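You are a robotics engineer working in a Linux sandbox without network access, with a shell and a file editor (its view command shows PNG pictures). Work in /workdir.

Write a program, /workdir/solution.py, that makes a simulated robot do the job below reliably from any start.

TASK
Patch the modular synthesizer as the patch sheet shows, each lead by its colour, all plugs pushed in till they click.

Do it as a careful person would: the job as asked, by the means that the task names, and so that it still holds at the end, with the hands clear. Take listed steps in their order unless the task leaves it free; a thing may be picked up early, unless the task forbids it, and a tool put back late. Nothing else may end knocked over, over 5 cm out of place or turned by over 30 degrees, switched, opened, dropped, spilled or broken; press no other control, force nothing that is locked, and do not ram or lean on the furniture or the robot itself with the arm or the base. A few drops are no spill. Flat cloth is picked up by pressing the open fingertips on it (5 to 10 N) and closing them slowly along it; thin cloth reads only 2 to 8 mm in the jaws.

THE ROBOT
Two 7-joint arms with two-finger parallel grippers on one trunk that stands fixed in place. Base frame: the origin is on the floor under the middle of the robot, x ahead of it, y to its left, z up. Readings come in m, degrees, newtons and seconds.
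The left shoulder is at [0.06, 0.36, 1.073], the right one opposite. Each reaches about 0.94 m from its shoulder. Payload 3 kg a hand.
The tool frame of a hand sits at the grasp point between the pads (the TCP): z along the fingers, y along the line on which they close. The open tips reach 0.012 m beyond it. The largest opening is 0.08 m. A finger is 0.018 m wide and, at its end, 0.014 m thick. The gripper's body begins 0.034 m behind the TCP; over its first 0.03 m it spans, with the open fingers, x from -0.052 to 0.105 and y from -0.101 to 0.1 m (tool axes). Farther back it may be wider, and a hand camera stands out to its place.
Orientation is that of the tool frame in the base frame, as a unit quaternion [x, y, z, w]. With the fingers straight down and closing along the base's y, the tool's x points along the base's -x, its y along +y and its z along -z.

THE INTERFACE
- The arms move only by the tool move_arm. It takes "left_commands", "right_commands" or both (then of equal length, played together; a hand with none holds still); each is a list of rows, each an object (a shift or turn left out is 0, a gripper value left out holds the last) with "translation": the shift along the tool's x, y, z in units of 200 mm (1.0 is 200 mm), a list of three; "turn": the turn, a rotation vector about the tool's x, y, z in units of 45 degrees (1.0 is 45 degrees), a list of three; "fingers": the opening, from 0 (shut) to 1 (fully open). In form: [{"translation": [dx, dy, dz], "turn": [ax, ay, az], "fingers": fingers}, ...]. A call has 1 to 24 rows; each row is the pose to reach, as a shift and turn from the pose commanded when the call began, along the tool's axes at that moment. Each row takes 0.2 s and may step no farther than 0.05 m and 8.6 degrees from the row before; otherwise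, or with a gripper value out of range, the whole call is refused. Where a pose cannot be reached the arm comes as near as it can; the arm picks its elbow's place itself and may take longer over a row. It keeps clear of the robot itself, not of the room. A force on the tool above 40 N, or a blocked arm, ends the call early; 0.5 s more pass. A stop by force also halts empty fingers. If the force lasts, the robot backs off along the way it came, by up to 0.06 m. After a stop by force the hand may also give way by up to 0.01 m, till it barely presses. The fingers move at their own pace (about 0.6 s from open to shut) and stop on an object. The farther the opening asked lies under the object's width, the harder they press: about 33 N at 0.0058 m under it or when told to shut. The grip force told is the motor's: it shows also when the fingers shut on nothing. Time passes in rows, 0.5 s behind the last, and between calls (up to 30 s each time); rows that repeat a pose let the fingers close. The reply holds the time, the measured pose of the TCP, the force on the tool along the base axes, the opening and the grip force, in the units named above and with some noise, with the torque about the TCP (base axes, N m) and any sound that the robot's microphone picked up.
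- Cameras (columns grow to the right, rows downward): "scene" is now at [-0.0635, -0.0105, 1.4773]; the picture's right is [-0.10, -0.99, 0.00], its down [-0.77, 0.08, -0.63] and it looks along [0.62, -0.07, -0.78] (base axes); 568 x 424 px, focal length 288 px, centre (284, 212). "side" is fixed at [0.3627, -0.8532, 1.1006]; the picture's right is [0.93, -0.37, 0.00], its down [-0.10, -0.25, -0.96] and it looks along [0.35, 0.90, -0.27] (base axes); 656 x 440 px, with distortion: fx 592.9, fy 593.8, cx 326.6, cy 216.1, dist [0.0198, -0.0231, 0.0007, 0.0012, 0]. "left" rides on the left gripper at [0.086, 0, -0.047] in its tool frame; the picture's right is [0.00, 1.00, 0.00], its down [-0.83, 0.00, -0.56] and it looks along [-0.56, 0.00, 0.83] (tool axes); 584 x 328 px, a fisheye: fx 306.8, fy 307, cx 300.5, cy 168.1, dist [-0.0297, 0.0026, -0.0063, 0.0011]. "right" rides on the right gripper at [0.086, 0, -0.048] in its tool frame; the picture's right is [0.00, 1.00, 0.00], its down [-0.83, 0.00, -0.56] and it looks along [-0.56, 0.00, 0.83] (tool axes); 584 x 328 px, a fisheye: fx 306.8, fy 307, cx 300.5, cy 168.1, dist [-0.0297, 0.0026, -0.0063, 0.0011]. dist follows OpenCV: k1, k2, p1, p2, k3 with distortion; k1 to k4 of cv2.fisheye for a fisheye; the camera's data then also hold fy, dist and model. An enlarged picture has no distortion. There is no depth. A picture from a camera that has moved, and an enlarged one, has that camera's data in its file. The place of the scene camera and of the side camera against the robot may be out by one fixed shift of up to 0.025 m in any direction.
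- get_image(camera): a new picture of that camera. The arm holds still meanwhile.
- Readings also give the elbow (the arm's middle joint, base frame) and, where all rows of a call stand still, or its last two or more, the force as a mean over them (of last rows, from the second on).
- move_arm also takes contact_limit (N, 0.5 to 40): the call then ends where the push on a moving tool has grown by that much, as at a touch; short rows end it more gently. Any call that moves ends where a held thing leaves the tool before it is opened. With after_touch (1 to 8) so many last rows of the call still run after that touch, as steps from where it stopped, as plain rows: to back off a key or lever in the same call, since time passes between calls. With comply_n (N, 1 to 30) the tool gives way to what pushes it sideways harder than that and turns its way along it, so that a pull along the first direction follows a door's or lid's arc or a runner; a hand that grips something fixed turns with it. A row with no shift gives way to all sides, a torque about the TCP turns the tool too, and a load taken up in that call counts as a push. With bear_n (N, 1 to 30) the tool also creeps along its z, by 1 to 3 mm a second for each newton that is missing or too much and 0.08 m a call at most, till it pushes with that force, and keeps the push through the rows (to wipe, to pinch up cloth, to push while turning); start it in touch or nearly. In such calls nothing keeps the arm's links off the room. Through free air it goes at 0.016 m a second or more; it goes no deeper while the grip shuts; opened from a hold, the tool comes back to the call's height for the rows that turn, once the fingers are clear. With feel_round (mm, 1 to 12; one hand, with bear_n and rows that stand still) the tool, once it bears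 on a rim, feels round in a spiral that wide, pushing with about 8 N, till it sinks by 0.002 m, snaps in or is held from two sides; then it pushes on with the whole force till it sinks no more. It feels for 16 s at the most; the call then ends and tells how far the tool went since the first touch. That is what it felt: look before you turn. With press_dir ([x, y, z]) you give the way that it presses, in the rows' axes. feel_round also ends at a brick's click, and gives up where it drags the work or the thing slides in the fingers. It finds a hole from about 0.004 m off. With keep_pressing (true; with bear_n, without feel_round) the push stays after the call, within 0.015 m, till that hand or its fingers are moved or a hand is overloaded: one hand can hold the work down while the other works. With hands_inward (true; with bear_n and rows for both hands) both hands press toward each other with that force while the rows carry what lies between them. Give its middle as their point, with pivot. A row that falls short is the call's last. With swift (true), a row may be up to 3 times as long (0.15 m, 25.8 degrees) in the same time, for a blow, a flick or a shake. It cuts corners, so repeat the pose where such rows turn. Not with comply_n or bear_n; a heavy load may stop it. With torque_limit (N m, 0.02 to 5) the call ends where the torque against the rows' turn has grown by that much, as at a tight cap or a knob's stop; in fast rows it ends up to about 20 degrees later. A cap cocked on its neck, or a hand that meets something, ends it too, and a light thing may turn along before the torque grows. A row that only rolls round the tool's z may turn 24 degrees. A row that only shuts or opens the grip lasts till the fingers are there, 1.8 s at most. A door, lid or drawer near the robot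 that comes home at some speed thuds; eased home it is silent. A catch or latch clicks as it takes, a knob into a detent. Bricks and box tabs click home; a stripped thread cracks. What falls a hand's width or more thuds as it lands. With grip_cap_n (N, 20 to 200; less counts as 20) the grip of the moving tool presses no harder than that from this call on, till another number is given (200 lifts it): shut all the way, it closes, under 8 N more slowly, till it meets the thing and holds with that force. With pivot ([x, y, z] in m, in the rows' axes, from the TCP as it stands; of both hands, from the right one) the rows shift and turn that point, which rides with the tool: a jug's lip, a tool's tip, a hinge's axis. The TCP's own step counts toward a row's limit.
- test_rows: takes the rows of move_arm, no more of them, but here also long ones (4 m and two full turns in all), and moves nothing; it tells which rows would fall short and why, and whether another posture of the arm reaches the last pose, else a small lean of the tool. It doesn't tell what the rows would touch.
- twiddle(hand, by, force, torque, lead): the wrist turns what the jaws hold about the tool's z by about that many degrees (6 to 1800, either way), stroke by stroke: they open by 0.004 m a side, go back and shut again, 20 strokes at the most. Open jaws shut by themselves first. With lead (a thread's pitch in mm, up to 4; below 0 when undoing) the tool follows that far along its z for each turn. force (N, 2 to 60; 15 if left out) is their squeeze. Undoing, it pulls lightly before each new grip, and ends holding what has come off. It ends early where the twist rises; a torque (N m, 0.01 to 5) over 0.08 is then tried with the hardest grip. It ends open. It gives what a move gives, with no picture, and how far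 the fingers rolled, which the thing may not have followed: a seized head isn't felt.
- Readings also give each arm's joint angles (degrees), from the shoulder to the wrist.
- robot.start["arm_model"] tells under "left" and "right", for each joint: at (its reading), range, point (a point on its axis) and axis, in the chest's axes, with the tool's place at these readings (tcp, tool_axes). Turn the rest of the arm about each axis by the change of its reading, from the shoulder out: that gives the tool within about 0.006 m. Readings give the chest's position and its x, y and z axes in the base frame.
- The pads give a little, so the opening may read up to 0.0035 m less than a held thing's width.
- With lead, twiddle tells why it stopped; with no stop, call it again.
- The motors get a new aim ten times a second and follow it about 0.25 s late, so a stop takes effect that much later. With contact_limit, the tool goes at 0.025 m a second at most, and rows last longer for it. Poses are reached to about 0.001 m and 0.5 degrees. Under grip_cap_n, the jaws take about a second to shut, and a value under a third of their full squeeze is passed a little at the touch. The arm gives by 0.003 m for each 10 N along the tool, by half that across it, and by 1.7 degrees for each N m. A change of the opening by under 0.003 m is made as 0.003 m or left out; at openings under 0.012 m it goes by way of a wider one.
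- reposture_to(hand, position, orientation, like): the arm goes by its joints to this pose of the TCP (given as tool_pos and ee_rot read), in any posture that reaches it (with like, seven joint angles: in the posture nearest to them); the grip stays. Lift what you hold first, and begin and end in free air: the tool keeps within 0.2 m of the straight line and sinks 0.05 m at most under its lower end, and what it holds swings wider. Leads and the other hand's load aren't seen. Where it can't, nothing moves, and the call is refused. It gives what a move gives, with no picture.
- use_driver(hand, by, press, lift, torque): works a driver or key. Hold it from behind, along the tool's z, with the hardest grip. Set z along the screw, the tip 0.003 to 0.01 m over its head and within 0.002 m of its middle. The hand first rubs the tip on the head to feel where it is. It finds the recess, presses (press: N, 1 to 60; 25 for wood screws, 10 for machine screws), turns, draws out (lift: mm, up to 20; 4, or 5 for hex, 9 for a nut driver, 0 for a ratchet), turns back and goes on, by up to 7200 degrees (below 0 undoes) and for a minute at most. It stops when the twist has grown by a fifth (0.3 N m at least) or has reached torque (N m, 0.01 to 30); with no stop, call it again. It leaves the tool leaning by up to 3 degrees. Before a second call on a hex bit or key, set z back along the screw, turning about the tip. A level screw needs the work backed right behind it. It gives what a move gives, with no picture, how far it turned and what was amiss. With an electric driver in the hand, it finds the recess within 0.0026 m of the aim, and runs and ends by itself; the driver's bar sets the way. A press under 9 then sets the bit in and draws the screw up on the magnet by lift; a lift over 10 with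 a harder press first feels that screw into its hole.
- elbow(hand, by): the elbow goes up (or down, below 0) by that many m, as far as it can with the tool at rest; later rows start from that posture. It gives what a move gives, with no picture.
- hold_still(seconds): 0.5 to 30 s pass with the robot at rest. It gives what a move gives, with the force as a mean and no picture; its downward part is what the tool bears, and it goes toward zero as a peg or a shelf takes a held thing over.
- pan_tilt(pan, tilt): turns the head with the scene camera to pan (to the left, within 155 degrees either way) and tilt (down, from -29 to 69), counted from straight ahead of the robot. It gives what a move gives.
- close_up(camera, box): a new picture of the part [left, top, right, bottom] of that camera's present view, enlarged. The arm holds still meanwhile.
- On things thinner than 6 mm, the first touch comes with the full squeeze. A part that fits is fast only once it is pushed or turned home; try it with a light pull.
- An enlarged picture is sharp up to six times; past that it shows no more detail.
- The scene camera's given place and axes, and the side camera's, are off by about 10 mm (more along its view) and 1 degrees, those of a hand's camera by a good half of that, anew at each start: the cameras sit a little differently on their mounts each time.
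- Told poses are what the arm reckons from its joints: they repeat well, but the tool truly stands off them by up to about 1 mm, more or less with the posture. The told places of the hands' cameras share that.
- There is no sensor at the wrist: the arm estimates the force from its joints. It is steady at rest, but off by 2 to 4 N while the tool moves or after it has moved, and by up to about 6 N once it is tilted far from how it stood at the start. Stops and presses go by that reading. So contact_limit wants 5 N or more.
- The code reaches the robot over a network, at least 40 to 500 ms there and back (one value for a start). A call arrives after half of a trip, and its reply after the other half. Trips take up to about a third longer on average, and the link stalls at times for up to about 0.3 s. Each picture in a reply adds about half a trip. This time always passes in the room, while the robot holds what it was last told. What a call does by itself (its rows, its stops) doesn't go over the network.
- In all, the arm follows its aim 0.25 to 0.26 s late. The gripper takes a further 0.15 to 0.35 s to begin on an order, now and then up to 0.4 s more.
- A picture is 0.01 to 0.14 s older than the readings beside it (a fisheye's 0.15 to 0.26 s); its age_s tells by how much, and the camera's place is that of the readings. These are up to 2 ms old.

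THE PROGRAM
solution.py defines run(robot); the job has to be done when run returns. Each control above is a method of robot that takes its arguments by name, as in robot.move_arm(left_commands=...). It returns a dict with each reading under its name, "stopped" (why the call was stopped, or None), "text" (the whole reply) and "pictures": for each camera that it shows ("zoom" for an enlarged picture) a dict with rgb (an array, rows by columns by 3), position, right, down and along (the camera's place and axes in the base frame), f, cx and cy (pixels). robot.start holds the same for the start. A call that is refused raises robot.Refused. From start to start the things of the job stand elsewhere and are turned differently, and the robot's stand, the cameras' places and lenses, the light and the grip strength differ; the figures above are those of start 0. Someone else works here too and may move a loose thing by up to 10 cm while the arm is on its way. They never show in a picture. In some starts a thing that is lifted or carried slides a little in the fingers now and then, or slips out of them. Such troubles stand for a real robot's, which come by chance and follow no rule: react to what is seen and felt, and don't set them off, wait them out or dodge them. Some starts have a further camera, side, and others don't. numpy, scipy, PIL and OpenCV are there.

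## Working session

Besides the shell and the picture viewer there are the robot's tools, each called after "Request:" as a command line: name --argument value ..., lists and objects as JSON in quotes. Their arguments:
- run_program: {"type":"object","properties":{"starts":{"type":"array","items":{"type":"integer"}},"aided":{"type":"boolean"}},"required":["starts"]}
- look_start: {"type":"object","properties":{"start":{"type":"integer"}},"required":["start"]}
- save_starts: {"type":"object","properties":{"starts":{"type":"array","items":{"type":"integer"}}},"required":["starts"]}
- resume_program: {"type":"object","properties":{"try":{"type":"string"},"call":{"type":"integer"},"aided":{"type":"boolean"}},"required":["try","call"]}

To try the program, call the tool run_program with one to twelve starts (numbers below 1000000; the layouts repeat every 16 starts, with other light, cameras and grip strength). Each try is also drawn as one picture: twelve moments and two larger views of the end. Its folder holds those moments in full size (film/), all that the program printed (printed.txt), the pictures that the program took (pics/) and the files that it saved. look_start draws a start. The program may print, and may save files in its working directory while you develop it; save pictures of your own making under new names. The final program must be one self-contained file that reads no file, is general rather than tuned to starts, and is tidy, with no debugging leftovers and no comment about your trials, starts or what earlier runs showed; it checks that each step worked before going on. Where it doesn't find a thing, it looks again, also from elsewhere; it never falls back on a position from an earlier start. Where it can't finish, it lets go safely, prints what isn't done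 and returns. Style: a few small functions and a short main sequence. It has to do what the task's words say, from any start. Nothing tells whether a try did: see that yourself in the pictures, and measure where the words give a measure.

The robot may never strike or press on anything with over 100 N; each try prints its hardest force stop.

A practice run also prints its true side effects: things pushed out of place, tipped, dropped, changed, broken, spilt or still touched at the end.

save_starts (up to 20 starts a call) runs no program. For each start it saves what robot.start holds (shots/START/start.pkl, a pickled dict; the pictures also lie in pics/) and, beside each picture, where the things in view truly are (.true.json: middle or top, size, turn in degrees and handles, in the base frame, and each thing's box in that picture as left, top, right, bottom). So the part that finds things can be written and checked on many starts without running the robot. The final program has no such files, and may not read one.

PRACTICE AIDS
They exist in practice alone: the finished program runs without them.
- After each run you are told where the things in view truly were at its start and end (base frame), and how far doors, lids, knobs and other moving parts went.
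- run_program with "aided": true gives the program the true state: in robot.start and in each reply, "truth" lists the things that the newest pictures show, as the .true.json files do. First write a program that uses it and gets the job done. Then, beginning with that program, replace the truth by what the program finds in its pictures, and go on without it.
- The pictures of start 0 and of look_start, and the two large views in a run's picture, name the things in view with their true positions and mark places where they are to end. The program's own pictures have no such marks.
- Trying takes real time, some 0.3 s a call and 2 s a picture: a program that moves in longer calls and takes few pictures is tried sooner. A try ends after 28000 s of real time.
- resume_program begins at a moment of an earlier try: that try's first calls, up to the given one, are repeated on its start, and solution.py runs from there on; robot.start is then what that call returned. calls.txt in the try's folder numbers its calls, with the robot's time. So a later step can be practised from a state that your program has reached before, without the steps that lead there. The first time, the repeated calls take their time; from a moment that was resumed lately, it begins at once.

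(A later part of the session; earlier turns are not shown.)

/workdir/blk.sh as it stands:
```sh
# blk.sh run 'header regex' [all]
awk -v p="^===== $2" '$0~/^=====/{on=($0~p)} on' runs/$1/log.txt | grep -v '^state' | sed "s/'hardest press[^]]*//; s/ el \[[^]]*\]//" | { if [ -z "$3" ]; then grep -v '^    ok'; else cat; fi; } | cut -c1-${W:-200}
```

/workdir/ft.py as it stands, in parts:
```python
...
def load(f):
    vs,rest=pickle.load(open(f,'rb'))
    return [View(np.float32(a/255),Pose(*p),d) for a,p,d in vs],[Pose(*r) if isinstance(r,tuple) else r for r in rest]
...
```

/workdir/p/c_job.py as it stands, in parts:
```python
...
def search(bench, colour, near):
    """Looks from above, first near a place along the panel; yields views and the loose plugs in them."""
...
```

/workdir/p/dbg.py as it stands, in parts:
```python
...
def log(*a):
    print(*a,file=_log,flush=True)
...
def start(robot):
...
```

View /workdir/v/m.png

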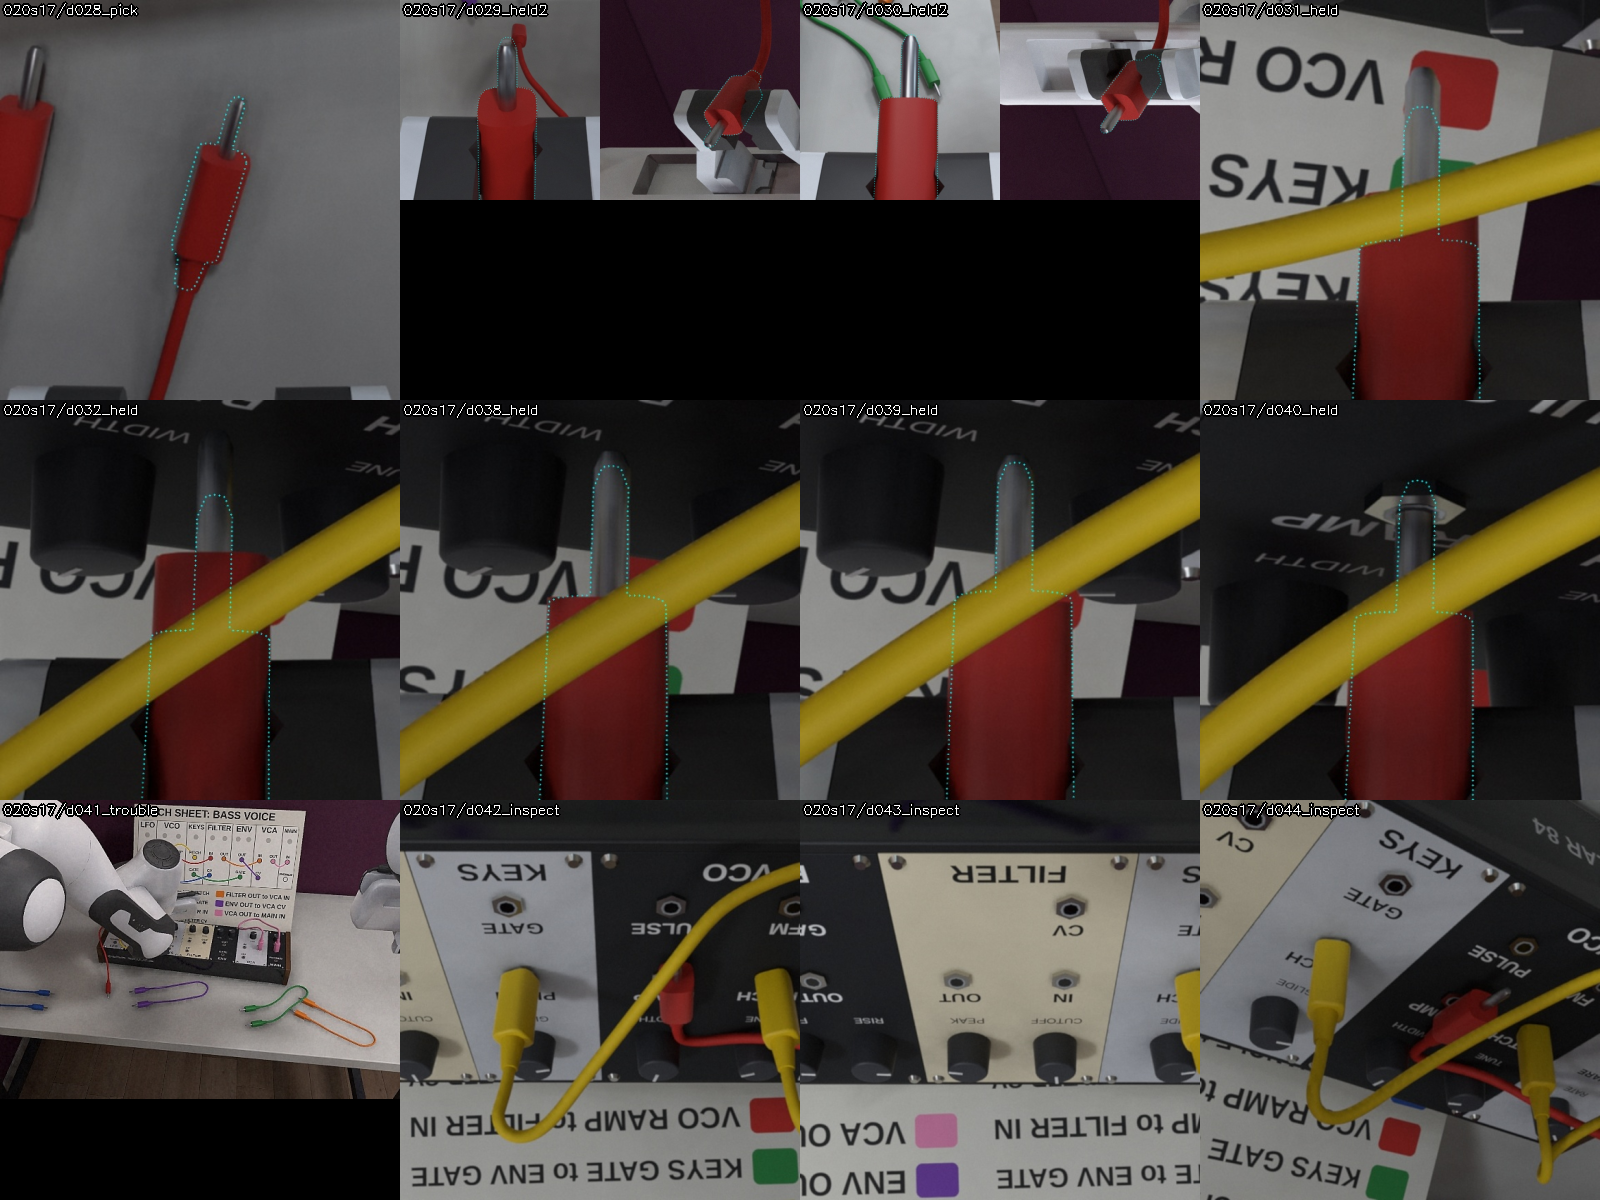

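```bash
cd /workdir && cat hv.py | head -30; sh blk.sh 020_start22 'red FILTER IN' | grep -v '^search\|^grasp\|pick'; sh blk.sh 020_start22 review | cut -c1-150; python3 - <<'EOF'
import glob
print(' '.join(sorted(glob.glob('runs/020_start2[19]/d*swept*'))))
EOF
```

```text
import sys,re,glob,cv2,numpy as np
# hover pictures: hv.py first|second runs...
ims=[]
for r in sys.argv[2:]:
    L=open(f'runs/{r}/log.txt').read().split('\n'); C=[l.split() for l in open(f'runs/{r}/calls.txt')]
    for i,l in enumerate(L):
        if l.startswith('====='): name=' '.join(l.split()[1:-1]); spot=None
        if l.startswith('spot'): spot=float(l.split()[1])
        m=re.search(r' t=([\d.]+)',l)
        if m: t=float(m.group(1))
        if l.startswith('jack') and (spot is not None)==(sys.argv[1]=='first'):
            c=next(c for c in C if float(c[1])>t+0.01 and c[3]=='close_up')
            k=[x for x in C if x[3] in ('close_up','get_image')].index(c)
            f=[x for x in sorted(glob.glob(f'runs/{r}/pics/*.png'),key=lambda s:int(s.split('/')[-1].split('_')[0])) if '/000_' not in x][k:k+1]
            if not f: continue
            j=next((k for k in range(i,len(L)) if L[k].startswith('=====')),len(L)); n=sum(x.startswith('push') for x in L[i:j])
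            im=cv2.resize(cv2.imread(f[0]),(266,266),interpolation=cv2.INTER_AREA)[::-1,::-1]
            im=np.ascontiguousarray(np.uint8(255*(im/255)**0.7))
            cv2.putText(im,f'{r[9:]} {name} s{(spot or 0)*100:.0f} p{n}',(2,12),0,0.4,(0,255,0),1); ims.append(im)
while len(ims)%6: ims.append(ims[0]*0)
cv2.imwrite('v/m.png',np.vstack([np.hstack(ims[i:i+6]) for i in range(0,len(ims),6)])); print(len(ims))
===== red FILTER IN 0 448.4
short by 0.0006231949481517729
show 35 held 0.761 [13.   0.8 12.4] 67.6 [25.9  0.8 17.8] 0.0115 [-1.615 -0.113]
show 36 held 0.865 [ 9.8  1.  18.4] 23.2 [15.3  0.8 31.2] 0.0115 [-0.694 -0.391]
jack FILTER IN False 2 [0.1618 0.0786 0.0141]
show 37 held 0.533 [ 9.2  0.  19.2] 23.5 [14.8  0.1 32. ] 0.0115 [0. 0.]
poke 0 0 [ 0.047  -0.0719 -3.7937] [ 1.  -1.8  1.9]
poke 0 0 [ 0.1413  0.0335 -7.7937] [ 0.9 -2.2  1. ]
push False [  0.2274  -0.4881 -12.0943] [ 0.4 -2.2 14.1]
show 38 held 0.618 [ 9.2  0.3 18.9] 23.6 [14.8  0.3 31.8] 0.0115 [0. 0.]
gap 2.3 [ 2.8 -1.1  1. ]
push False [  0.1165  -0.294  -11.8943] [ 0.6 -2.4 16. ]
show 39 held 0.701 [ 9.2  0.  19.1] 23.4 [14.8 -0.1 31.9] 0.0109 [0. 0.]
gap 2.4 [ 1.  -0.6  1.9]
push False [ -0.0111   0.1997 -12.7943] [ 0.4 -1.9 19.1]
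show 40 held 0.671 [ 9.4  0.2 19.1] 23.6 [15.   0.2 31.9] 0.0112 [0. 0.]
gap 2.1 [ 0.5 -0.7  1.7]
jack FILTER IN True 3 [ 0.1094 -0.0394  0.036 ]
note sweep (0, 1) 0.0
show 41 held 0.905 [ 9.1  0.2 19.5] 22.2 [14.4  0.4 32.5] 0.0112 [0. 0.]
scene 42 swept
show 43 held 0.69 [ 9.3 -0.  19.5] 21.9 [14.5  0.1 32.5] 0.0109 [0. 0.]
poke 0 0 [ 0.0538  0.1983 -4.1161] [ 0.4 -0.5  3.3]
poke 0 0 [-0.1459  0.1872 -5.2161] [-1.3 -1.4  6.9]
push False [-0.0721 -0.5048 -9.116 ] [-2.4 -2.5 19.5]
show 44 held 0.813 [ 8.8 -0.3 19.9] 22.0 [14.1 -0.3 32.9] 0.0109 [0. 0.]
gap 4.7 [ 1.2 -0.3  2.4]
push False [ -0.0998  -0.0055 -13.016 ] [ 0.2 -3.3 15.4]
show 45 held 0.624 [ 9.3 -0.2 18.6] 21.9 [14.5 -0.3 31.6] 0.0109 [0. 0.]
gap 2.2 [ 1.1 -0.8  1.4]
push True [  0.2052  -0.0888 -14.016 ] [-0.5 -0.9 18.5]
show 46 held 0.665 [ 9.6 -0.3 20.2] 21.9 [14.9 -0.3 33.2] 0.0109 [0. 0.]
gap -0.0 [0.  0.1 3. ]
===== review all 0 0
inspect 105 LFO TRIANGLE 0 {'VCO PITCH': 0.4, 'VCO RAMP': 0.4, 'LFO TRIANGLE': 0.0}
inspect 106 KEYS PITCH 0 {'KEYS PITCH': None, 'FILTER IN': None, 'KEYS GATE': 0.4, 'FILTER CV': 0.4}
inspect 107 FILTER IN 0 {'FILTER IN': None, 'FILTER OUT': None, 'FILTER CV': 0.4}
inspect 108 FILTER OUT 0 {'FILTER OUT': -0.8, 'ENV OUT': None, 'ENV GATE': -0.8}
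inspect 109 ENV OUT 0 {'VCA IN': None, 'ENV OUT': None, 'VCA CV': -1.2, 'ENV GATE': -0.8}
inspect 110 VCA IN 0 {'VCA OUT': -0.8, 'MAIN IN': -0.4, 'VCA IN': np.float64(-0.4), 'VCA CV': -0.8}
inspect 111 KEYS PITCH 35 {'KEYS PITCH': -0.8, 'VCO RAMP': -0.4, 'FILTER IN': 2.0, 'FILTER OUT': -1.6, 'KEYS GATE': -0.4, 'FILTER CV': -0.8}
inspect 112 FILTER IN 35 {'KEYS PITCH': None, 'FILTER IN': np.float64(2.8), 'FILTER OUT': -0.8, 'FILTER CV': -0.4}
inspect 113 ENV OUT 35 {'FILTER OUT': -0.8, 'VCA IN': -1.2, 'ENV OUT': -0.8, 'VCA CV': -1.2, 'ENV GATE': -0.8}
inspect 114 FILTER IN -35 {'FILTER IN': -0.8, 'FILTER OUT': None, 'ENV OUT': 0.0, 'FILTER CV': np.float64(0.4)}
scene 115 snap
runs/020_start21/d065_swept.jpg runs/020_start21/d071_swept.jpg runs/020_start21/d077_swept.jpg runs/020_start21/d095_swept.jpg runs/020_start21/d101_swept.jpg runs/020_start21/d119_swept.jpg runs/020_start29/d064_swept.jpg runs/020_start29/d070_swept.jpg runs/020_start29/d077_swept.jpg runs/020_start29/d095_swept.jpg
```

```bash
cd /workdir && cat > hv.py <<'EOF'
# hv.py run header-regex [run regex ...] : the sight_jack zooms of an attempt
import sys,re,glob,json,cv2,numpy as np
rows=[]
for run,pat in zip(sys.argv[1::2],sys.argv[2::2]):
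    L=open(f'runs/{run}/log.txt').read().split('\n'); n=0; want=[]; on=False
    for l in L:
        if l.startswith('====='): on=bool(re.match('===== '+pat,l))
        if l.startswith('jack'):
            if on: want.append(n)
            n+=1
    calls=[l for l in open(f'runs/{run}/calls.txt') if 'close_up' in l]
    pics=[]
    for f in sorted(glob.glob(f'runs/{run}/pics/*zoom*.json'),key=lambda f:int(re.search(r'/(\d+)_',f[f.index('pics'):])[1])):
        pics.append(f)
    print(run,len(calls),len(pics),n,want, calls[20][:150], pics[20])
EOF
python3 hv.py 020_start21 'purple ENV OUT'; cat runs/020_start21/pics/$(ls runs/020_start21/pics | grep json | sed -n 30p)
```

```text
020_start21 204 204 21 [9, 10, 11, 12, 13, 14, 15] 94 160.0 s close_up
 runs/020_start21/pics/117_zoom.json
{"position": [-0.0551, 0.0041, 1.4877], "right": [0.0387, -0.9993, -0.0001], "down": [-0.7133, -0.0276, -0.7003], "along": [0.6998, 0.0271, -0.7138], "f": 710.3, "cx": 251.2, "cy": 250.2, "age_s": 0.029}
```

```bash
cd /workdir && cat > hv.py <<'EOF'
# hv.py cols run header-regex [run regex ...] : the sight_jack zooms of the matching attempts
import sys,re,glob,cv2,numpy as np
ims=[]; cols=int(sys.argv[1]); W=1600//cols
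for rp,pat in zip(sys.argv[2::2],sys.argv[3::2]):
  for d in sorted(glob.glob('runs/'+rp)):
    r=d[5:]
    L=open(f'runs/{r}/log.txt').read().split('\n'); C=[l.split() for l in open(f'runs/{r}/calls.txt')]
    P=[x for x in sorted(glob.glob(f'runs/{r}/pics/*.png'),key=lambda s:int(s.split('/')[-1].split('_')[0])) if '/000_' not in x]
    on=False
    for i,l in enumerate(L):
        if l.startswith('====='): name=' '.join(l.split()[1:-2]); on=bool(re.match('===== '+pat.lstrip('^'),l)); k0=0
        m=re.search(r' t=([\d.]+)',l)
        if m: t=float(m.group(1))
        if l.startswith('jack') and on:
            k0+=1
            if pat.startswith('^') and k0>1: continue
            c=next(c for c in C if float(c[1])>t+0.01 and c[3]=='close_up')
            k=[x for x in C if x[3] in ('close_up','get_image')].index(c)
            j=next((k for k in range(i+1,len(L)) if L[k].startswith(('=====','jack'))),len(L)); g=[x.split()[1] for x in L[i:j] if x.startswith('gap')]
            im=cv2.resize(cv2.imread(P[k]),(W,W),interpolation=cv2.INTER_AREA)[::-1,::-1]
            im=np.ascontiguousarray(np.uint8(255*(im/255)**0.7))
            for col,th in (((0,0,0),3),((0,255,0),1)): cv2.putText(im,f'{r[9:]} {name} {" ".join(g)}',(2,12),0,0.4,col,th)
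            ims.append(im)
while len(ims)%cols: ims.append(ims[0]*0)
cv2.imwrite('v/m.png',np.vstack([np.hstack(ims[i:i+cols]) for i in range(0,len(ims),cols)])); print(len(ims))
EOF
python3 hv.py 5 020_start21 'purple ENV OUT' 020_start29 'purple ENV OUT' 020_start24 'purple ENV OUT' 020_start25 'purple ENV OUT'
```

```text
20
```

View /workdir/v/m.png

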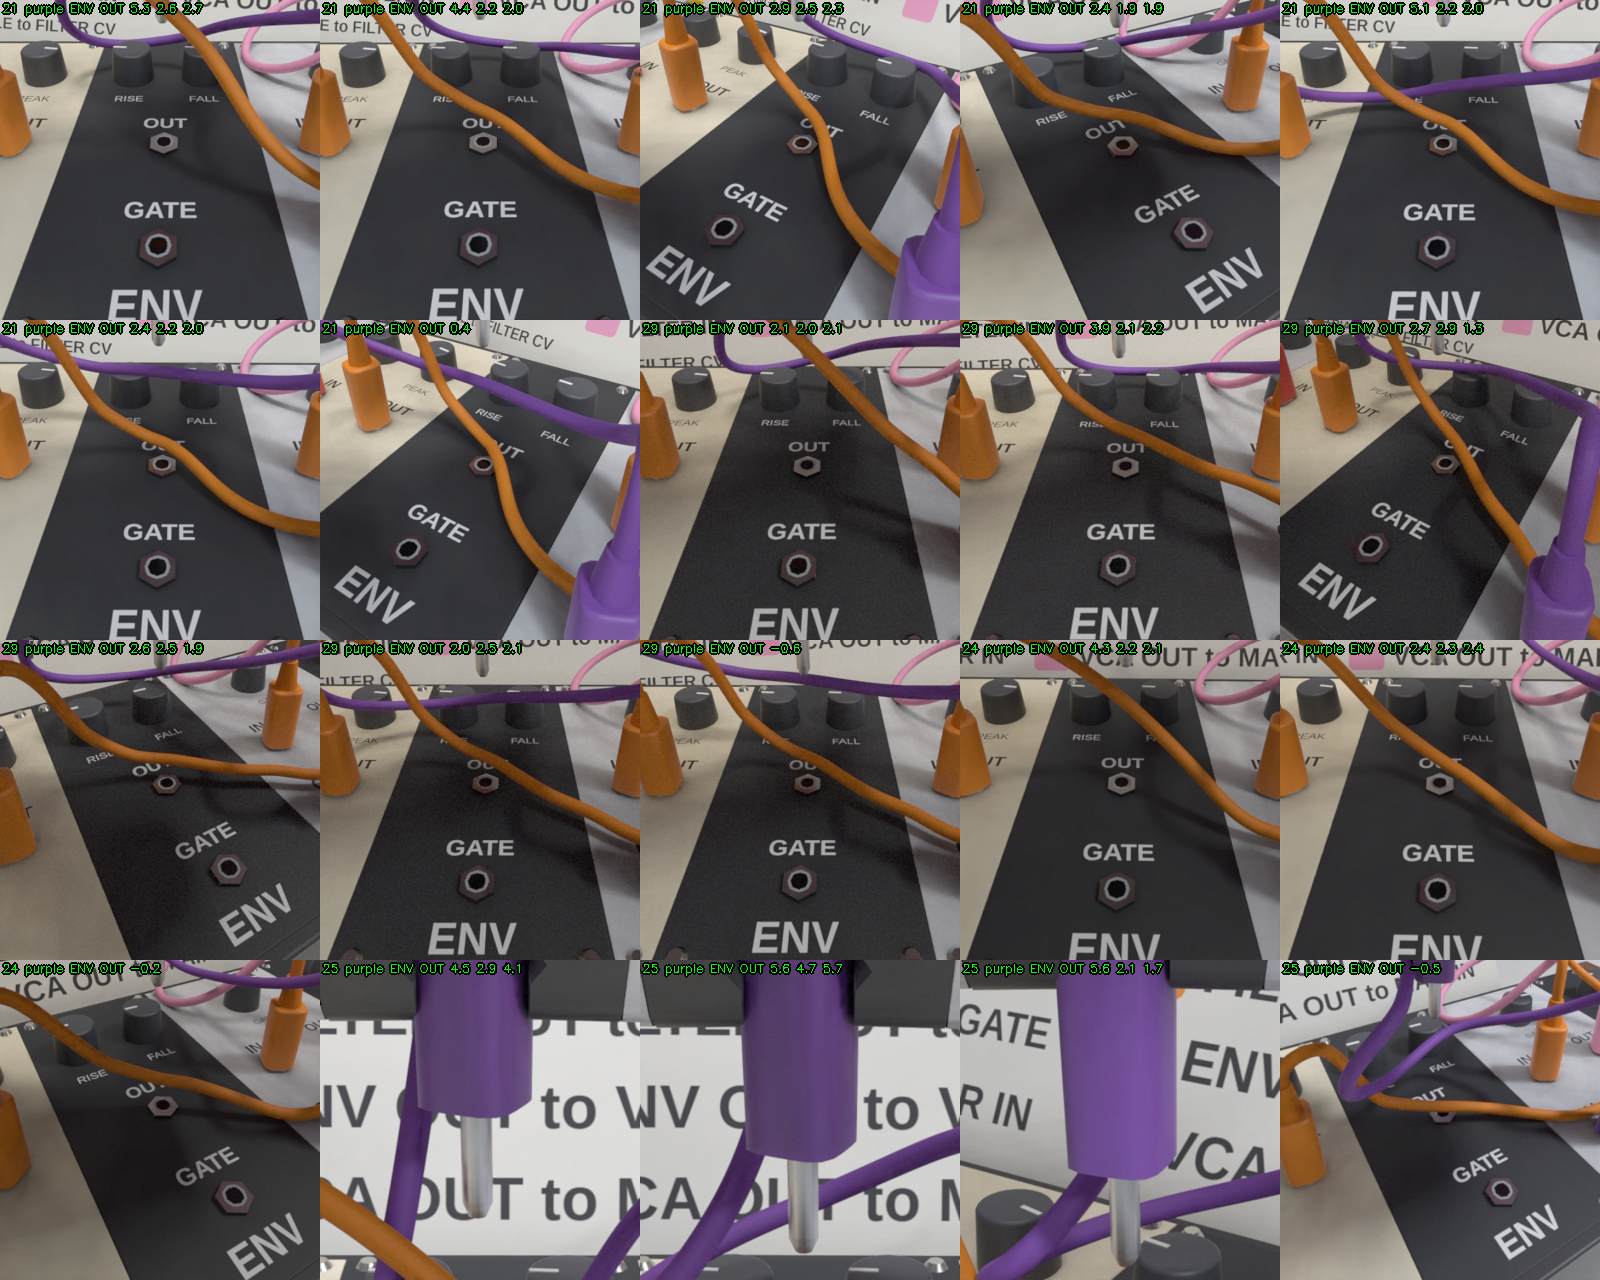

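```bash
cd /workdir && cp -r p p_020 && python3 - <<'EOF'
import pickle
s=pickle.load(open('shots/0/start.pkl','rb'))
print([j['range'] for j in s['arm_model']['left']['joints']] if 'joints' in s['arm_model']['left'] else s['arm_model']['left'])
EOF
grep -n "angles + \|\[0, 0, 0\]\|\[0, 10, 0\]\|angles = np.array\|angles\[" p/b_arm.py p/c_job.py | cut -c1-170
```

```text
{'at': [10.38, -10.7, 6.02, 136.81, 1.37, 53.97, 15.41], 'range': [[-164.0, 164.0], [-99.0, 99.0], [-164.0, 164.0], [6.0, 174.0], [-164.0, 164.0], [-33.0, 179.0], [-209.0, 119.0]], 'point': [[0.06, 0.36, 0.0], [0.06, 0.36, 0.0], [0.0023, 0.3706, 0.3105], [0.08, 0.3475, 0.3257], [0.4252, 0.2499, 0.1657], [0.4252, 0.2499, 0.1657], [0.5097, 0.2265, 0.0585]], 'axis': [[0.0, 0.0, -1.0], [0.1802, 0.9836, 0.0], [0.1826, -0.0335, -0.9826], [0.2806, 0.9596, 0.0195], [-0.7781, 0.2155, 0.5901], [0.2671, 0.9637, 0.0002], [0.0022, -0.0008, 1.0]], 'slides': [False, False, False, False, False, False, False], 'tcp': [0.5095, 0.2265, -0.0415], 'tool_axes': [[-1.0, 0.0014, 0.0022], [0.0014, 1.0, 0.0008], [-0.0022, 0.0008, -1.0]]}
p/b_arm.py:39:        turn = Rotation.from_matrix(self.tool.axes @ frame([0, 0, 0]))
p/b_arm.py:41:        if abs(self.angles[1]) > 85:
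p/b_arm.py:43:        angles[0] += 360 * np.round((self.angles[0] - angles[0]) / 360)
p/b_arm.py:54:                between = angles + (goal_angles - angles) * part
p/b_arm.py:56:            position, angles = np.array(goal, float), goal_angles
p/b_arm.py:127:        self.position, self.angles = np.array(position, float), np.array(angles, float)
p/b_arm.py:143:            self.transit(self.home, [0, 0, 0])
p/b_arm.py:152:            self.follow([(back, self.angles + [turn * self.side, 0, 0]), (back, self.angles)], opening=0.08)
p/c_job.py:112:            hand.move([ahead, aside * hand.side, 1.06], [0, 10, 0], opening=0, pause=1)
p/c_job.py:155:    ends = [[0, 0, 0], [0.38, 0, 0]]
p/c_job.py:228:    fits = [fit_plug(views, colour, held.nudged([0, 0, 0], [roll, 0, 0]), expected, shows) for roll in rolls]
p/c_job.py:267:        angles = np.array([(yaw + skew) * hand.side, tilt - np.clip(pitch, -15, 15), roll])
p/c_job.py:328:    fits = [fit_plug(views, colour, guess.nudged([0, 0, 0], [roll, 0, 0]), expected) for roll in (0, 0.6)]
p/c_job.py:402:    angles = hand.angles + [0, lean_of(PLUGGING_GRIP) - lean_of(held), 0]
p/c_job.py:591:            if abs(hand.angles[1]) > 50:
p/c_job.py:594:                hand.withdraw([(back, None), (np.r_[back[:2], max(back[2], 1.0)], None), (hand.home, [0, 0, 0])])
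```

```bash
cd /workdir && ls && wc -l p/* && cat mk.sh x.py ed.py && cat p/a_base.py
```

```text
R.pkl
__pycache__
ba0.py
blk.sh
dev.py
dm.py
dv.py
e1.py
e10.py
e11.py
e2.py
e3.py
e4.py
e5.py
e6.py
e7.py
e8.py
e9.py
ed.py
fp.py
ft.py
hv.py
jq.py
kin.py
last.py
lg.sh
lib0.py
lib1.py
mk.sh
mont.py
o1.txt
o2.txt
p
p_015
p_019
p_020
pics
pt.py
rs.py
runs
shots
side0.py
sol_keep.py
solution.py
start0
t1.py
t10.py
t2.py
t3.py
t4.py
t5.py
t6.py
t7.py
t8.py
t9.py
tr.sh
v
x.py
  159 p/a_base.py
  103 p/a_vis.py
  109 p/a_wplug.py
  153 p/b_arm.py
  672 p/c_job.py
   59 p/dbg.py
 1255 total
cd /workdir; cat p/a_base.py p/a_vis.py p/a_wplug.py p/b_arm.py p/c_job.py p/dbg.py "$@" > solution.py; python3 -m py_compile solution.py; date
LIMIT=7
def sub(f,a,b):
    f='/workdir/p/'+f+'.py'; s=open(f).read(); assert s.count(a)==1,(f,s.count(a),a); open(f,'w').write(s.replace(a,b,1))
"""Patches a modular synthesizer as its patch sheet shows.

Each plug is taken off the table, passed for a moment to the other hand so that
it can be gripped along the fingers, and then pushed into its jack.
Lengths are in metres and angles in degrees.
"""
from contextlib import suppress
from itertools import product

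import cv2
import numpy as np
from scipy.optimize import least_squares
from scipy.spatial.transform import Rotation

# The synthesizer in its own frame: x to the right along the rows of jacks, y to
# the back, z up, origin on top of the first jack.
JACKS = {name: np.array([x, y, 0]) / 1000 for name, (x, y) in {
    'LFO SQUARE': (0, 0), 'LFO TRIANGLE': (0, -36), 'VCO PITCH': (48, 0),
    'VCO FM': (48, -36), 'VCO RAMP': (84, 0), 'VCO PULSE': (84, -36),
    'KEYS PITCH': (132, 0), 'KEYS GATE': (132, -36), 'FILTER IN': (175, 0),
    'FILTER CV': (175, -36), 'FILTER OUT': (211, 0), 'ENV OUT': (259, 0),
    'ENV GATE': (259, -36), 'VCA IN': (307, 0), 'VCA CV': (307, -36),
    'VCA OUT': (343, 0), 'MAIN IN': (381, 0), 'MAIN PHONES': (381, -36)}.items()}
MODULE_EDGES = np.array([-25, 25, 107, 157, 229, 289, 361, 401]) / 1000
MODULE_IS_LIGHT = np.array([0, 1, 0, 1, 1, 0, 1, 0, 0])
CASE = np.array([[-0.038, -0.062, -0.054], [0.414, 0.072, 0.002]])
BENCH_HEIGHT = 0.74

# The sheet in its own frame: origin at its lower left corner, x to the right, y up its face.
SHEET_SIZE = np.array([0.40, 0.305])
DIAGRAM = {name: np.array([0.033, 0.188]) + place[:2] * [0.9, 1.125] for name, place in JACKS.items()}

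# Hue, its tolerance, saturation and least brightness of the leads.
COLOURS = {'yellow': (47, 11, 0.75, 0.2), 'green': (134, 30, 0.55, 0.1), 'red': (1, 11, 0.7, 0.12),
           'blue': (223, 22, 0.67, 0.1), 'orange': (24, 11, 0.75, 0.25), 'purple': (269, 22, 0.53, 0.1),
           'pink': (330, 19, 0.35, 0.33)}

# A plug in its own frame: x along the pin, origin on the shoulder that seats on the jack.
PIN, BARREL, RELIEF, PLUG_RADIUS = 0.014, 0.024, 0.010, 0.0055
SEATED = 0.002  # a plug that has not clicked stands higher than this

# The hand camera in the tool frame.
LENS = np.array([0.086, 0, -0.047])
GAZE = np.array([-0.56, 0, 0.83])
UP = np.array([0, 0, 1.0])


class Trouble(Exception):
    """A step did not work; the plug has to be found again."""


class OutOfReach(Trouble):
    """A plug does not show, or lies where no hand can take it."""


# ---------------------------------------------------------------- geometry

def unit(vector):
    return np.asarray(vector, float) / np.linalg.norm(vector)


def frame(angles):
    """Tool axes for (yaw, tilt, roll); all zero is fingers down, camera toward the robot."""
    yaw, tilt, roll = angles
    return Rotation.from_euler('ZYX', [yaw, 180 - tilt, roll], degrees=True).as_matrix()


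class Pose:
    """A rigid frame; calling it takes its own points to the outer frame."""

    def __init__(self, origin, axes):
        self.origin, self.axes = np.asarray(origin, float), np.asarray(axes, float)

    @classmethod
    def level(cls, origin, heading):
        return cls(origin, Rotation.from_euler('z', heading, degrees=True).as_matrix())

    def __call__(self, points):
        return np.asarray(points) @ self.axes.T + self.origin

    def local(self, points):
        return (np.asarray(points) - self.origin) @ self.axes

    def nudged(self, shift, turn=(0, 0, 0)):
        """This frame shifted and turned (rotation vector, radians) along its own axes."""
        return Pose(self(shift), self.axes @ Rotation.from_rotvec(turn).as_matrix())

    @property
    def heading(self):
        return np.degrees(np.arctan2(self.axes[1, 0], self.axes[0, 0]))


class View:
    """A picture (colours from 0 to 1) with the pose and the lens of its camera."""

    def __init__(self, rgb, pose, data):
        self.rgb, self.pose, self.data = rgb, pose, data

    @classmethod
    def of(cls, picture, gains=1):
        axes = np.stack([picture['right'], picture['down'], picture['along']], 1)
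        return cls(np.float32(picture['rgb'] * (gains / 255)), Pose(picture['position'], axes), picture)

    def mounted(self, error):
        """The same view with the camera's told pose corrected by a shift and a turn."""
        return View(self.rgb, self.pose.nudged(error[:3], error[3:]), self.data)

    def project(self, points):
        """Pixel indices (column, row) of points in the base frame."""
        data, local = self.data, self.pose.local(points)
        if data.get('model') == 'fisheye':
            radius = np.hypot(local[..., 0], local[..., 1]) + 1e-12
            angle = np.arctan2(radius, local[..., 2])
            scale = angle * np.polyval([*data['dist'][::-1], 1], angle ** 2) / radius
        else:
            scale = 1 / np.maximum(local[..., 2], 1e-6)
        focal = [data['f'], data.get('fy', data['f'])]
        return local[..., :2] * scale[..., None] * focal + [data['cx'] - 0.5, data['cy'] - 0.5]

    def sees(self, point, margin=0):
        pixel = self.project(point)
        return bool(np.all(pixel >= margin) and np.all(pixel < np.array(self.rgb.shape[1::-1]) - margin))

    def flatten(self, plane, low, high, step, image=None):
        """The picture as it lies on the xy plane of a pose: rows along y, columns along x."""
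        xs, ys = (np.arange(a, b + step / 2, step) for a, b in zip(low, high))
        grid = np.stack(np.meshgrid(xs, ys, [0.0]), -1)[:, :, 0]
        return sample(self.rgb if image is None else image, self.project(plane(grid)))


def sample(image, pixels):
    return cv2.remap(image, pixels.astype(np.float32), None, cv2.INTER_LINEAR)


def grey(rgb):
    return cv2.cvtColor(rgb, cv2.COLOR_RGB2GRAY)


def best_match(image, template, method=cv2.TM_CCOEFF_NORMED):
    """Score and sub-pixel (column, row) of the template's best place."""
    scores = cv2.matchTemplate(image, template.astype(np.float32), method)
    _, score, _, (column, row) = cv2.minMaxLoc(scores[1:-1, 1:-1])
    near = scores[row:row + 3, column:column + 3]
    offset = [(a - c) / min(2 * (a - 2 * b + c), -1e-6) for a, b, c in (near[1], near[:, 1])]
    return score, np.array([column + 1, row + 1]) + np.clip(offset, -1, 1)


def find_panel(view):
    """Score and rough pose of the synthesizer, by its light and dark modules."""
    step, low, high = 0.003, np.array([-0.5, -0.3]), np.array([0.5, 0.3])
    corner = CASE[0, :2] - [0, 0.02]
    xs, ys = np.arange(corner[0], CASE[1, 0], step), np.arange(corner[1], 0.03, step)
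    template = np.outer(ys > -0.057, MODULE_IS_LIGHT[np.searchsorted(MODULE_EDGES, xs)])
    found = []
    for heading in range(-130, -49, 2):
        plane = Pose.level([0.75, 0, BENCH_HEIGHT - CASE[0, 2]], heading)
        score, place = best_match(grey(view.flatten(plane, low, high, step)), template)
        found.append((score, plane.nudged([*(low + place * step - corner), 0])))
    return max(found, key=lambda item: item[0])
```

```bash
cd /workdir && cat -n p/b_arm.py
```

```text
     1	
     2	
     3	# ---------------------------------------------------------------- the arms
     4	
     5	HOME_JOINTS = [5, -15, 0, 135, 0, 60, 5]
     6	SIDEWAYS_JOINTS = [10, 35, 0, 108, 100, 80, -145]
     7	
     8	
     9	class Arm:
    10	    """One arm with its camera. `position` and `angles` are the pose last commanded."""
    11	
    12	    def __init__(self, robot, name, readings):
    13	        self.robot, self.name, self.reply = robot, name, readings
    14	        self.side = 1 if name == 'left' else -1
    15	        self.shoulder = np.array([0.06, 0.36 * self.side, 1.073])
    16	        self.home = np.array([0.48, 0.3 * self.side, 1.06])
    17	        self.mount, self.gains, self.angles = np.zeros(6), 1, np.zeros(3)
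    18	        self.misses, self.clicked = [], False
    19	        self.adopt_measured()
    20	        self.first_view = View.of(robot.start['pictures'][name])
    21	        camera = self.first_view.pose
    22	        self.camera = Pose(self.tool.local(camera.origin), self.tool.axes.T @ camera.axes)
    23	        self.lens = self.camera.origin
    24	
    25	    @property
    26	    def tool(self):
    27	        return Pose(self.reply[self.name + '_tool_pos'],
    28	                    Rotation.from_quat(self.reply[self.name + '_ee_rot']).as_matrix())
    29	
    30	    @property
    31	    def width(self):
    32	        return self.reply[self.name + '_width']
    33	
    34	    @property
    35	    def force(self):
    36	        return np.array(self.reply[self.name + '_contact_force'])
    37	
    38	    def adopt_measured(self):
    39	        turn = Rotation.from_matrix(self.tool.axes @ frame([0, 0, 0]))
    40	        angles = turn.as_euler('ZYX', degrees=True) * [1, -1, -1]
    41	        if abs(self.angles[1]) > 85:
    42	            angles = self.angles.copy()
    43	        angles[0] += 360 * np.round((self.angles[0] - angles[0]) / 360)
    44	        self.position, self.angles = self.tool.origin, angles
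    45	
    46	    def path(self, stops, step, pivot):
    47	        """Poses, one per row, through the stops; `pivot` (tool frame) goes straight."""
    48	        position, angles, poses = self.position, self.angles, []
    49	        for goal, goal_angles in stops:
    50	            goal_angles = angles if goal_angles is None else np.array(goal_angles, float)
    51	            start, end = position + frame(angles) @ pivot, goal + frame(goal_angles) @ pivot
    52	            count = max(1, np.linalg.norm(goal - position) / step, np.linalg.norm(goal_angles - angles) / 7.5)
    53	            for part in np.linspace(0, 1, int(np.ceil(count)) + 1)[1:]:
    54	                between = angles + (goal_angles - angles) * part
    55	                poses.append((start + (end - start) * part - frame(between) @ pivot, between))
    56	            position, angles = np.array(goal, float), goal_angles
    57	        return poses
    58	
    59	    def rows(self, poses, **extra):
    60	        axes = frame(self.angles)
    61	        return [{'translation': (axes.T @ (position - self.position) / 0.2).tolist(),
    62	                 'turn': (Rotation.from_matrix(axes.T @ frame(angles)).as_rotvec(degrees=True) / 45).tolist(),
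    63	                 **extra} for position, angles in poses]
    64	
    65	    def follow(self, stops, step=0.04, pause=0, opening=None, pivot=np.zeros(3), pressing=False, **options):
    66	        """Moves through (position, angles) stops; False if the arm was stopped or fell short."""
    67	        poses = self.path(stops, step, pivot)
    68	        poses += poses[-1:] * pause
    69	        extra = {} if opening is None else {'fingers': opening / 0.08}
    70	        for first in range(0, len(poses), 24):
    71	            batch = poses[first:first + 24]
    72	            self.reply.update(self.robot.move_arm(**{self.name + '_commands': self.rows(batch, **extra)}, **options))
    73	            self.position, self.angles = batch[-1]
    74	            self.clicked |= 'snap' in self.reply['text']
    75	            lag = np.linalg.norm(self.tool.origin - self.position)
    76	            twist = np.degrees(Rotation.from_matrix(self.tool.axes.T @ frame(self.angles)).magnitude())
    77	            short = 'out of reach' in self.reply['text'] or lag > (0.03 if pressing else 0.01) or twist > 4
    78	            if short or self.reply['stopped']:
    79	                self.adopt_measured()
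    80	                return False
    81	            if not pressing:
    82	                self.position = self.position + (0.6 if lag < 0.002 else 1) * (self.tool.origin - self.position)
    83	        return True
    84	
    85	    def move(self, position, angles=None, **options):
    86	        return self.follow([(np.asarray(position, float), angles)], **options)
    87	
    88	    def grip(self, opening):
    89	        self.move(self.position, opening=opening, pressing=True)
    90	        return self.width
    91	
    92	    def look(self):
    93	        picture = self.robot.get_image(camera=self.name)['pictures'][self.name]
    94	        return View.of(picture, self.gains).mounted(self.mount)
    95	
    96	    def zoom(self, point, half):
    97	        """An enlarged picture, `half` pixels of the whole view to each side of a point."""
    98	        camera = Pose(self.tool(self.camera.origin), self.tool.axes @ self.camera.axes)
    99	        whole = View(self.first_view.rgb, camera, self.first_view.data).mounted(self.mount)
   100	        if not whole.sees(point):
   101	            raise Trouble('the camera does not point there')
   102	        middle = np.clip(whole.project(point), half, np.array(whole.rgb.shape[1::-1]) - half).astype(int)
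   103	        reply = self.robot.close_up(camera=self.name, box=np.r_[middle - half, middle + half].tolist())
   104	        return View.of(reply['pictures']['zoom'], self.gains).mounted(self.mount)
   105	
   106	    def aim(self, point, angles, distance):
   107	        """Puts the point in the middle of the camera's view, if the arm reaches there with ease."""
   108	        position = point - frame(angles) @ (LENS + distance * GAZE)
   109	        return self.stretch(position, angles) < 0.685 and self.move(position, angles, pause=2)
   110	
   111	    def stretch(self, position, angles):
   112	        """How far the wrist would be from the shoulder; the arm is straight at 0.72."""
   113	        fingers = frame(angles)[:, 2]
   114	        arm = position - 0.21 * fingers - self.shoulder
   115	        return np.hypot(arm @ fingers, np.linalg.norm(np.cross(arm, fingers)) - 0.088)
   116	
   117	    def reaches(self, stops):
   118	        """Whether the arm can go through the stops from where it is."""
   119	        poses = self.path(stops, 0.2, np.zeros(3))
   120	        picked = poses[:-1][::max(1, len(poses) // 8)] + poses[-1:]
   121	        return 'every row is in reach' in self.robot.test_rows(**{self.name + '_commands': self.rows(picked)})['text']
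   122	
   123	    def reposture(self, position, angles, joints):
   124	        """Goes by the joints, so that the elbow stays in; only for an empty hand in free air."""
   125	        self.reply.update(self.robot.reposture_to(hand=self.name, position=np.asarray(position).tolist(), like=joints,
   126	                                                  orientation=Rotation.from_matrix(frame(angles)).as_quat().tolist()))
   127	        self.position, self.angles = np.array(position, float), np.array(angles, float)
   128	        if self.reply['stopped'] or np.linalg.norm(self.tool.origin - position) > 0.003:
   129	            self.adopt_measured()
   130	
   131	    def transit(self, position, angles):
   132	        """Goes up, then there in the usual posture, from which a long run of rows lets the elbow stray."""
   133	        if self.position[2] < 0.98:
   134	            self.move([*self.position[:2], 1.0])
   135	        try:
   136	            self.reposture(position, angles, HOME_JOINTS)
   137	        except self.robot.Refused:
   138	            self.move(position, angles)
   139	
   140	    def park(self):
   141	        """Goes out of the other arm's way."""
   142	        if np.linalg.norm(self.position - self.home) > 0.01:
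   143	            self.transit(self.home, [0, 0, 0])
   144	
   145	    def withdraw(self, stops):
   146	        """Goes gently with an empty hand; where a lead hangs on it, goes back and twists out of it."""
   147	        start = self.position
   148	        for turn in (50, -50, 80, -80):
   149	            if self.follow(stops, contact_limit=9) or not self.reply['stopped']:
   150	                return
   151	            back = start + 0.06 * UP
   152	            self.follow([(back, self.angles + [turn * self.side, 0, 0]), (back, self.angles)], opening=0.08)
   153	        raise Trouble('a lead hangs on the hand')
```

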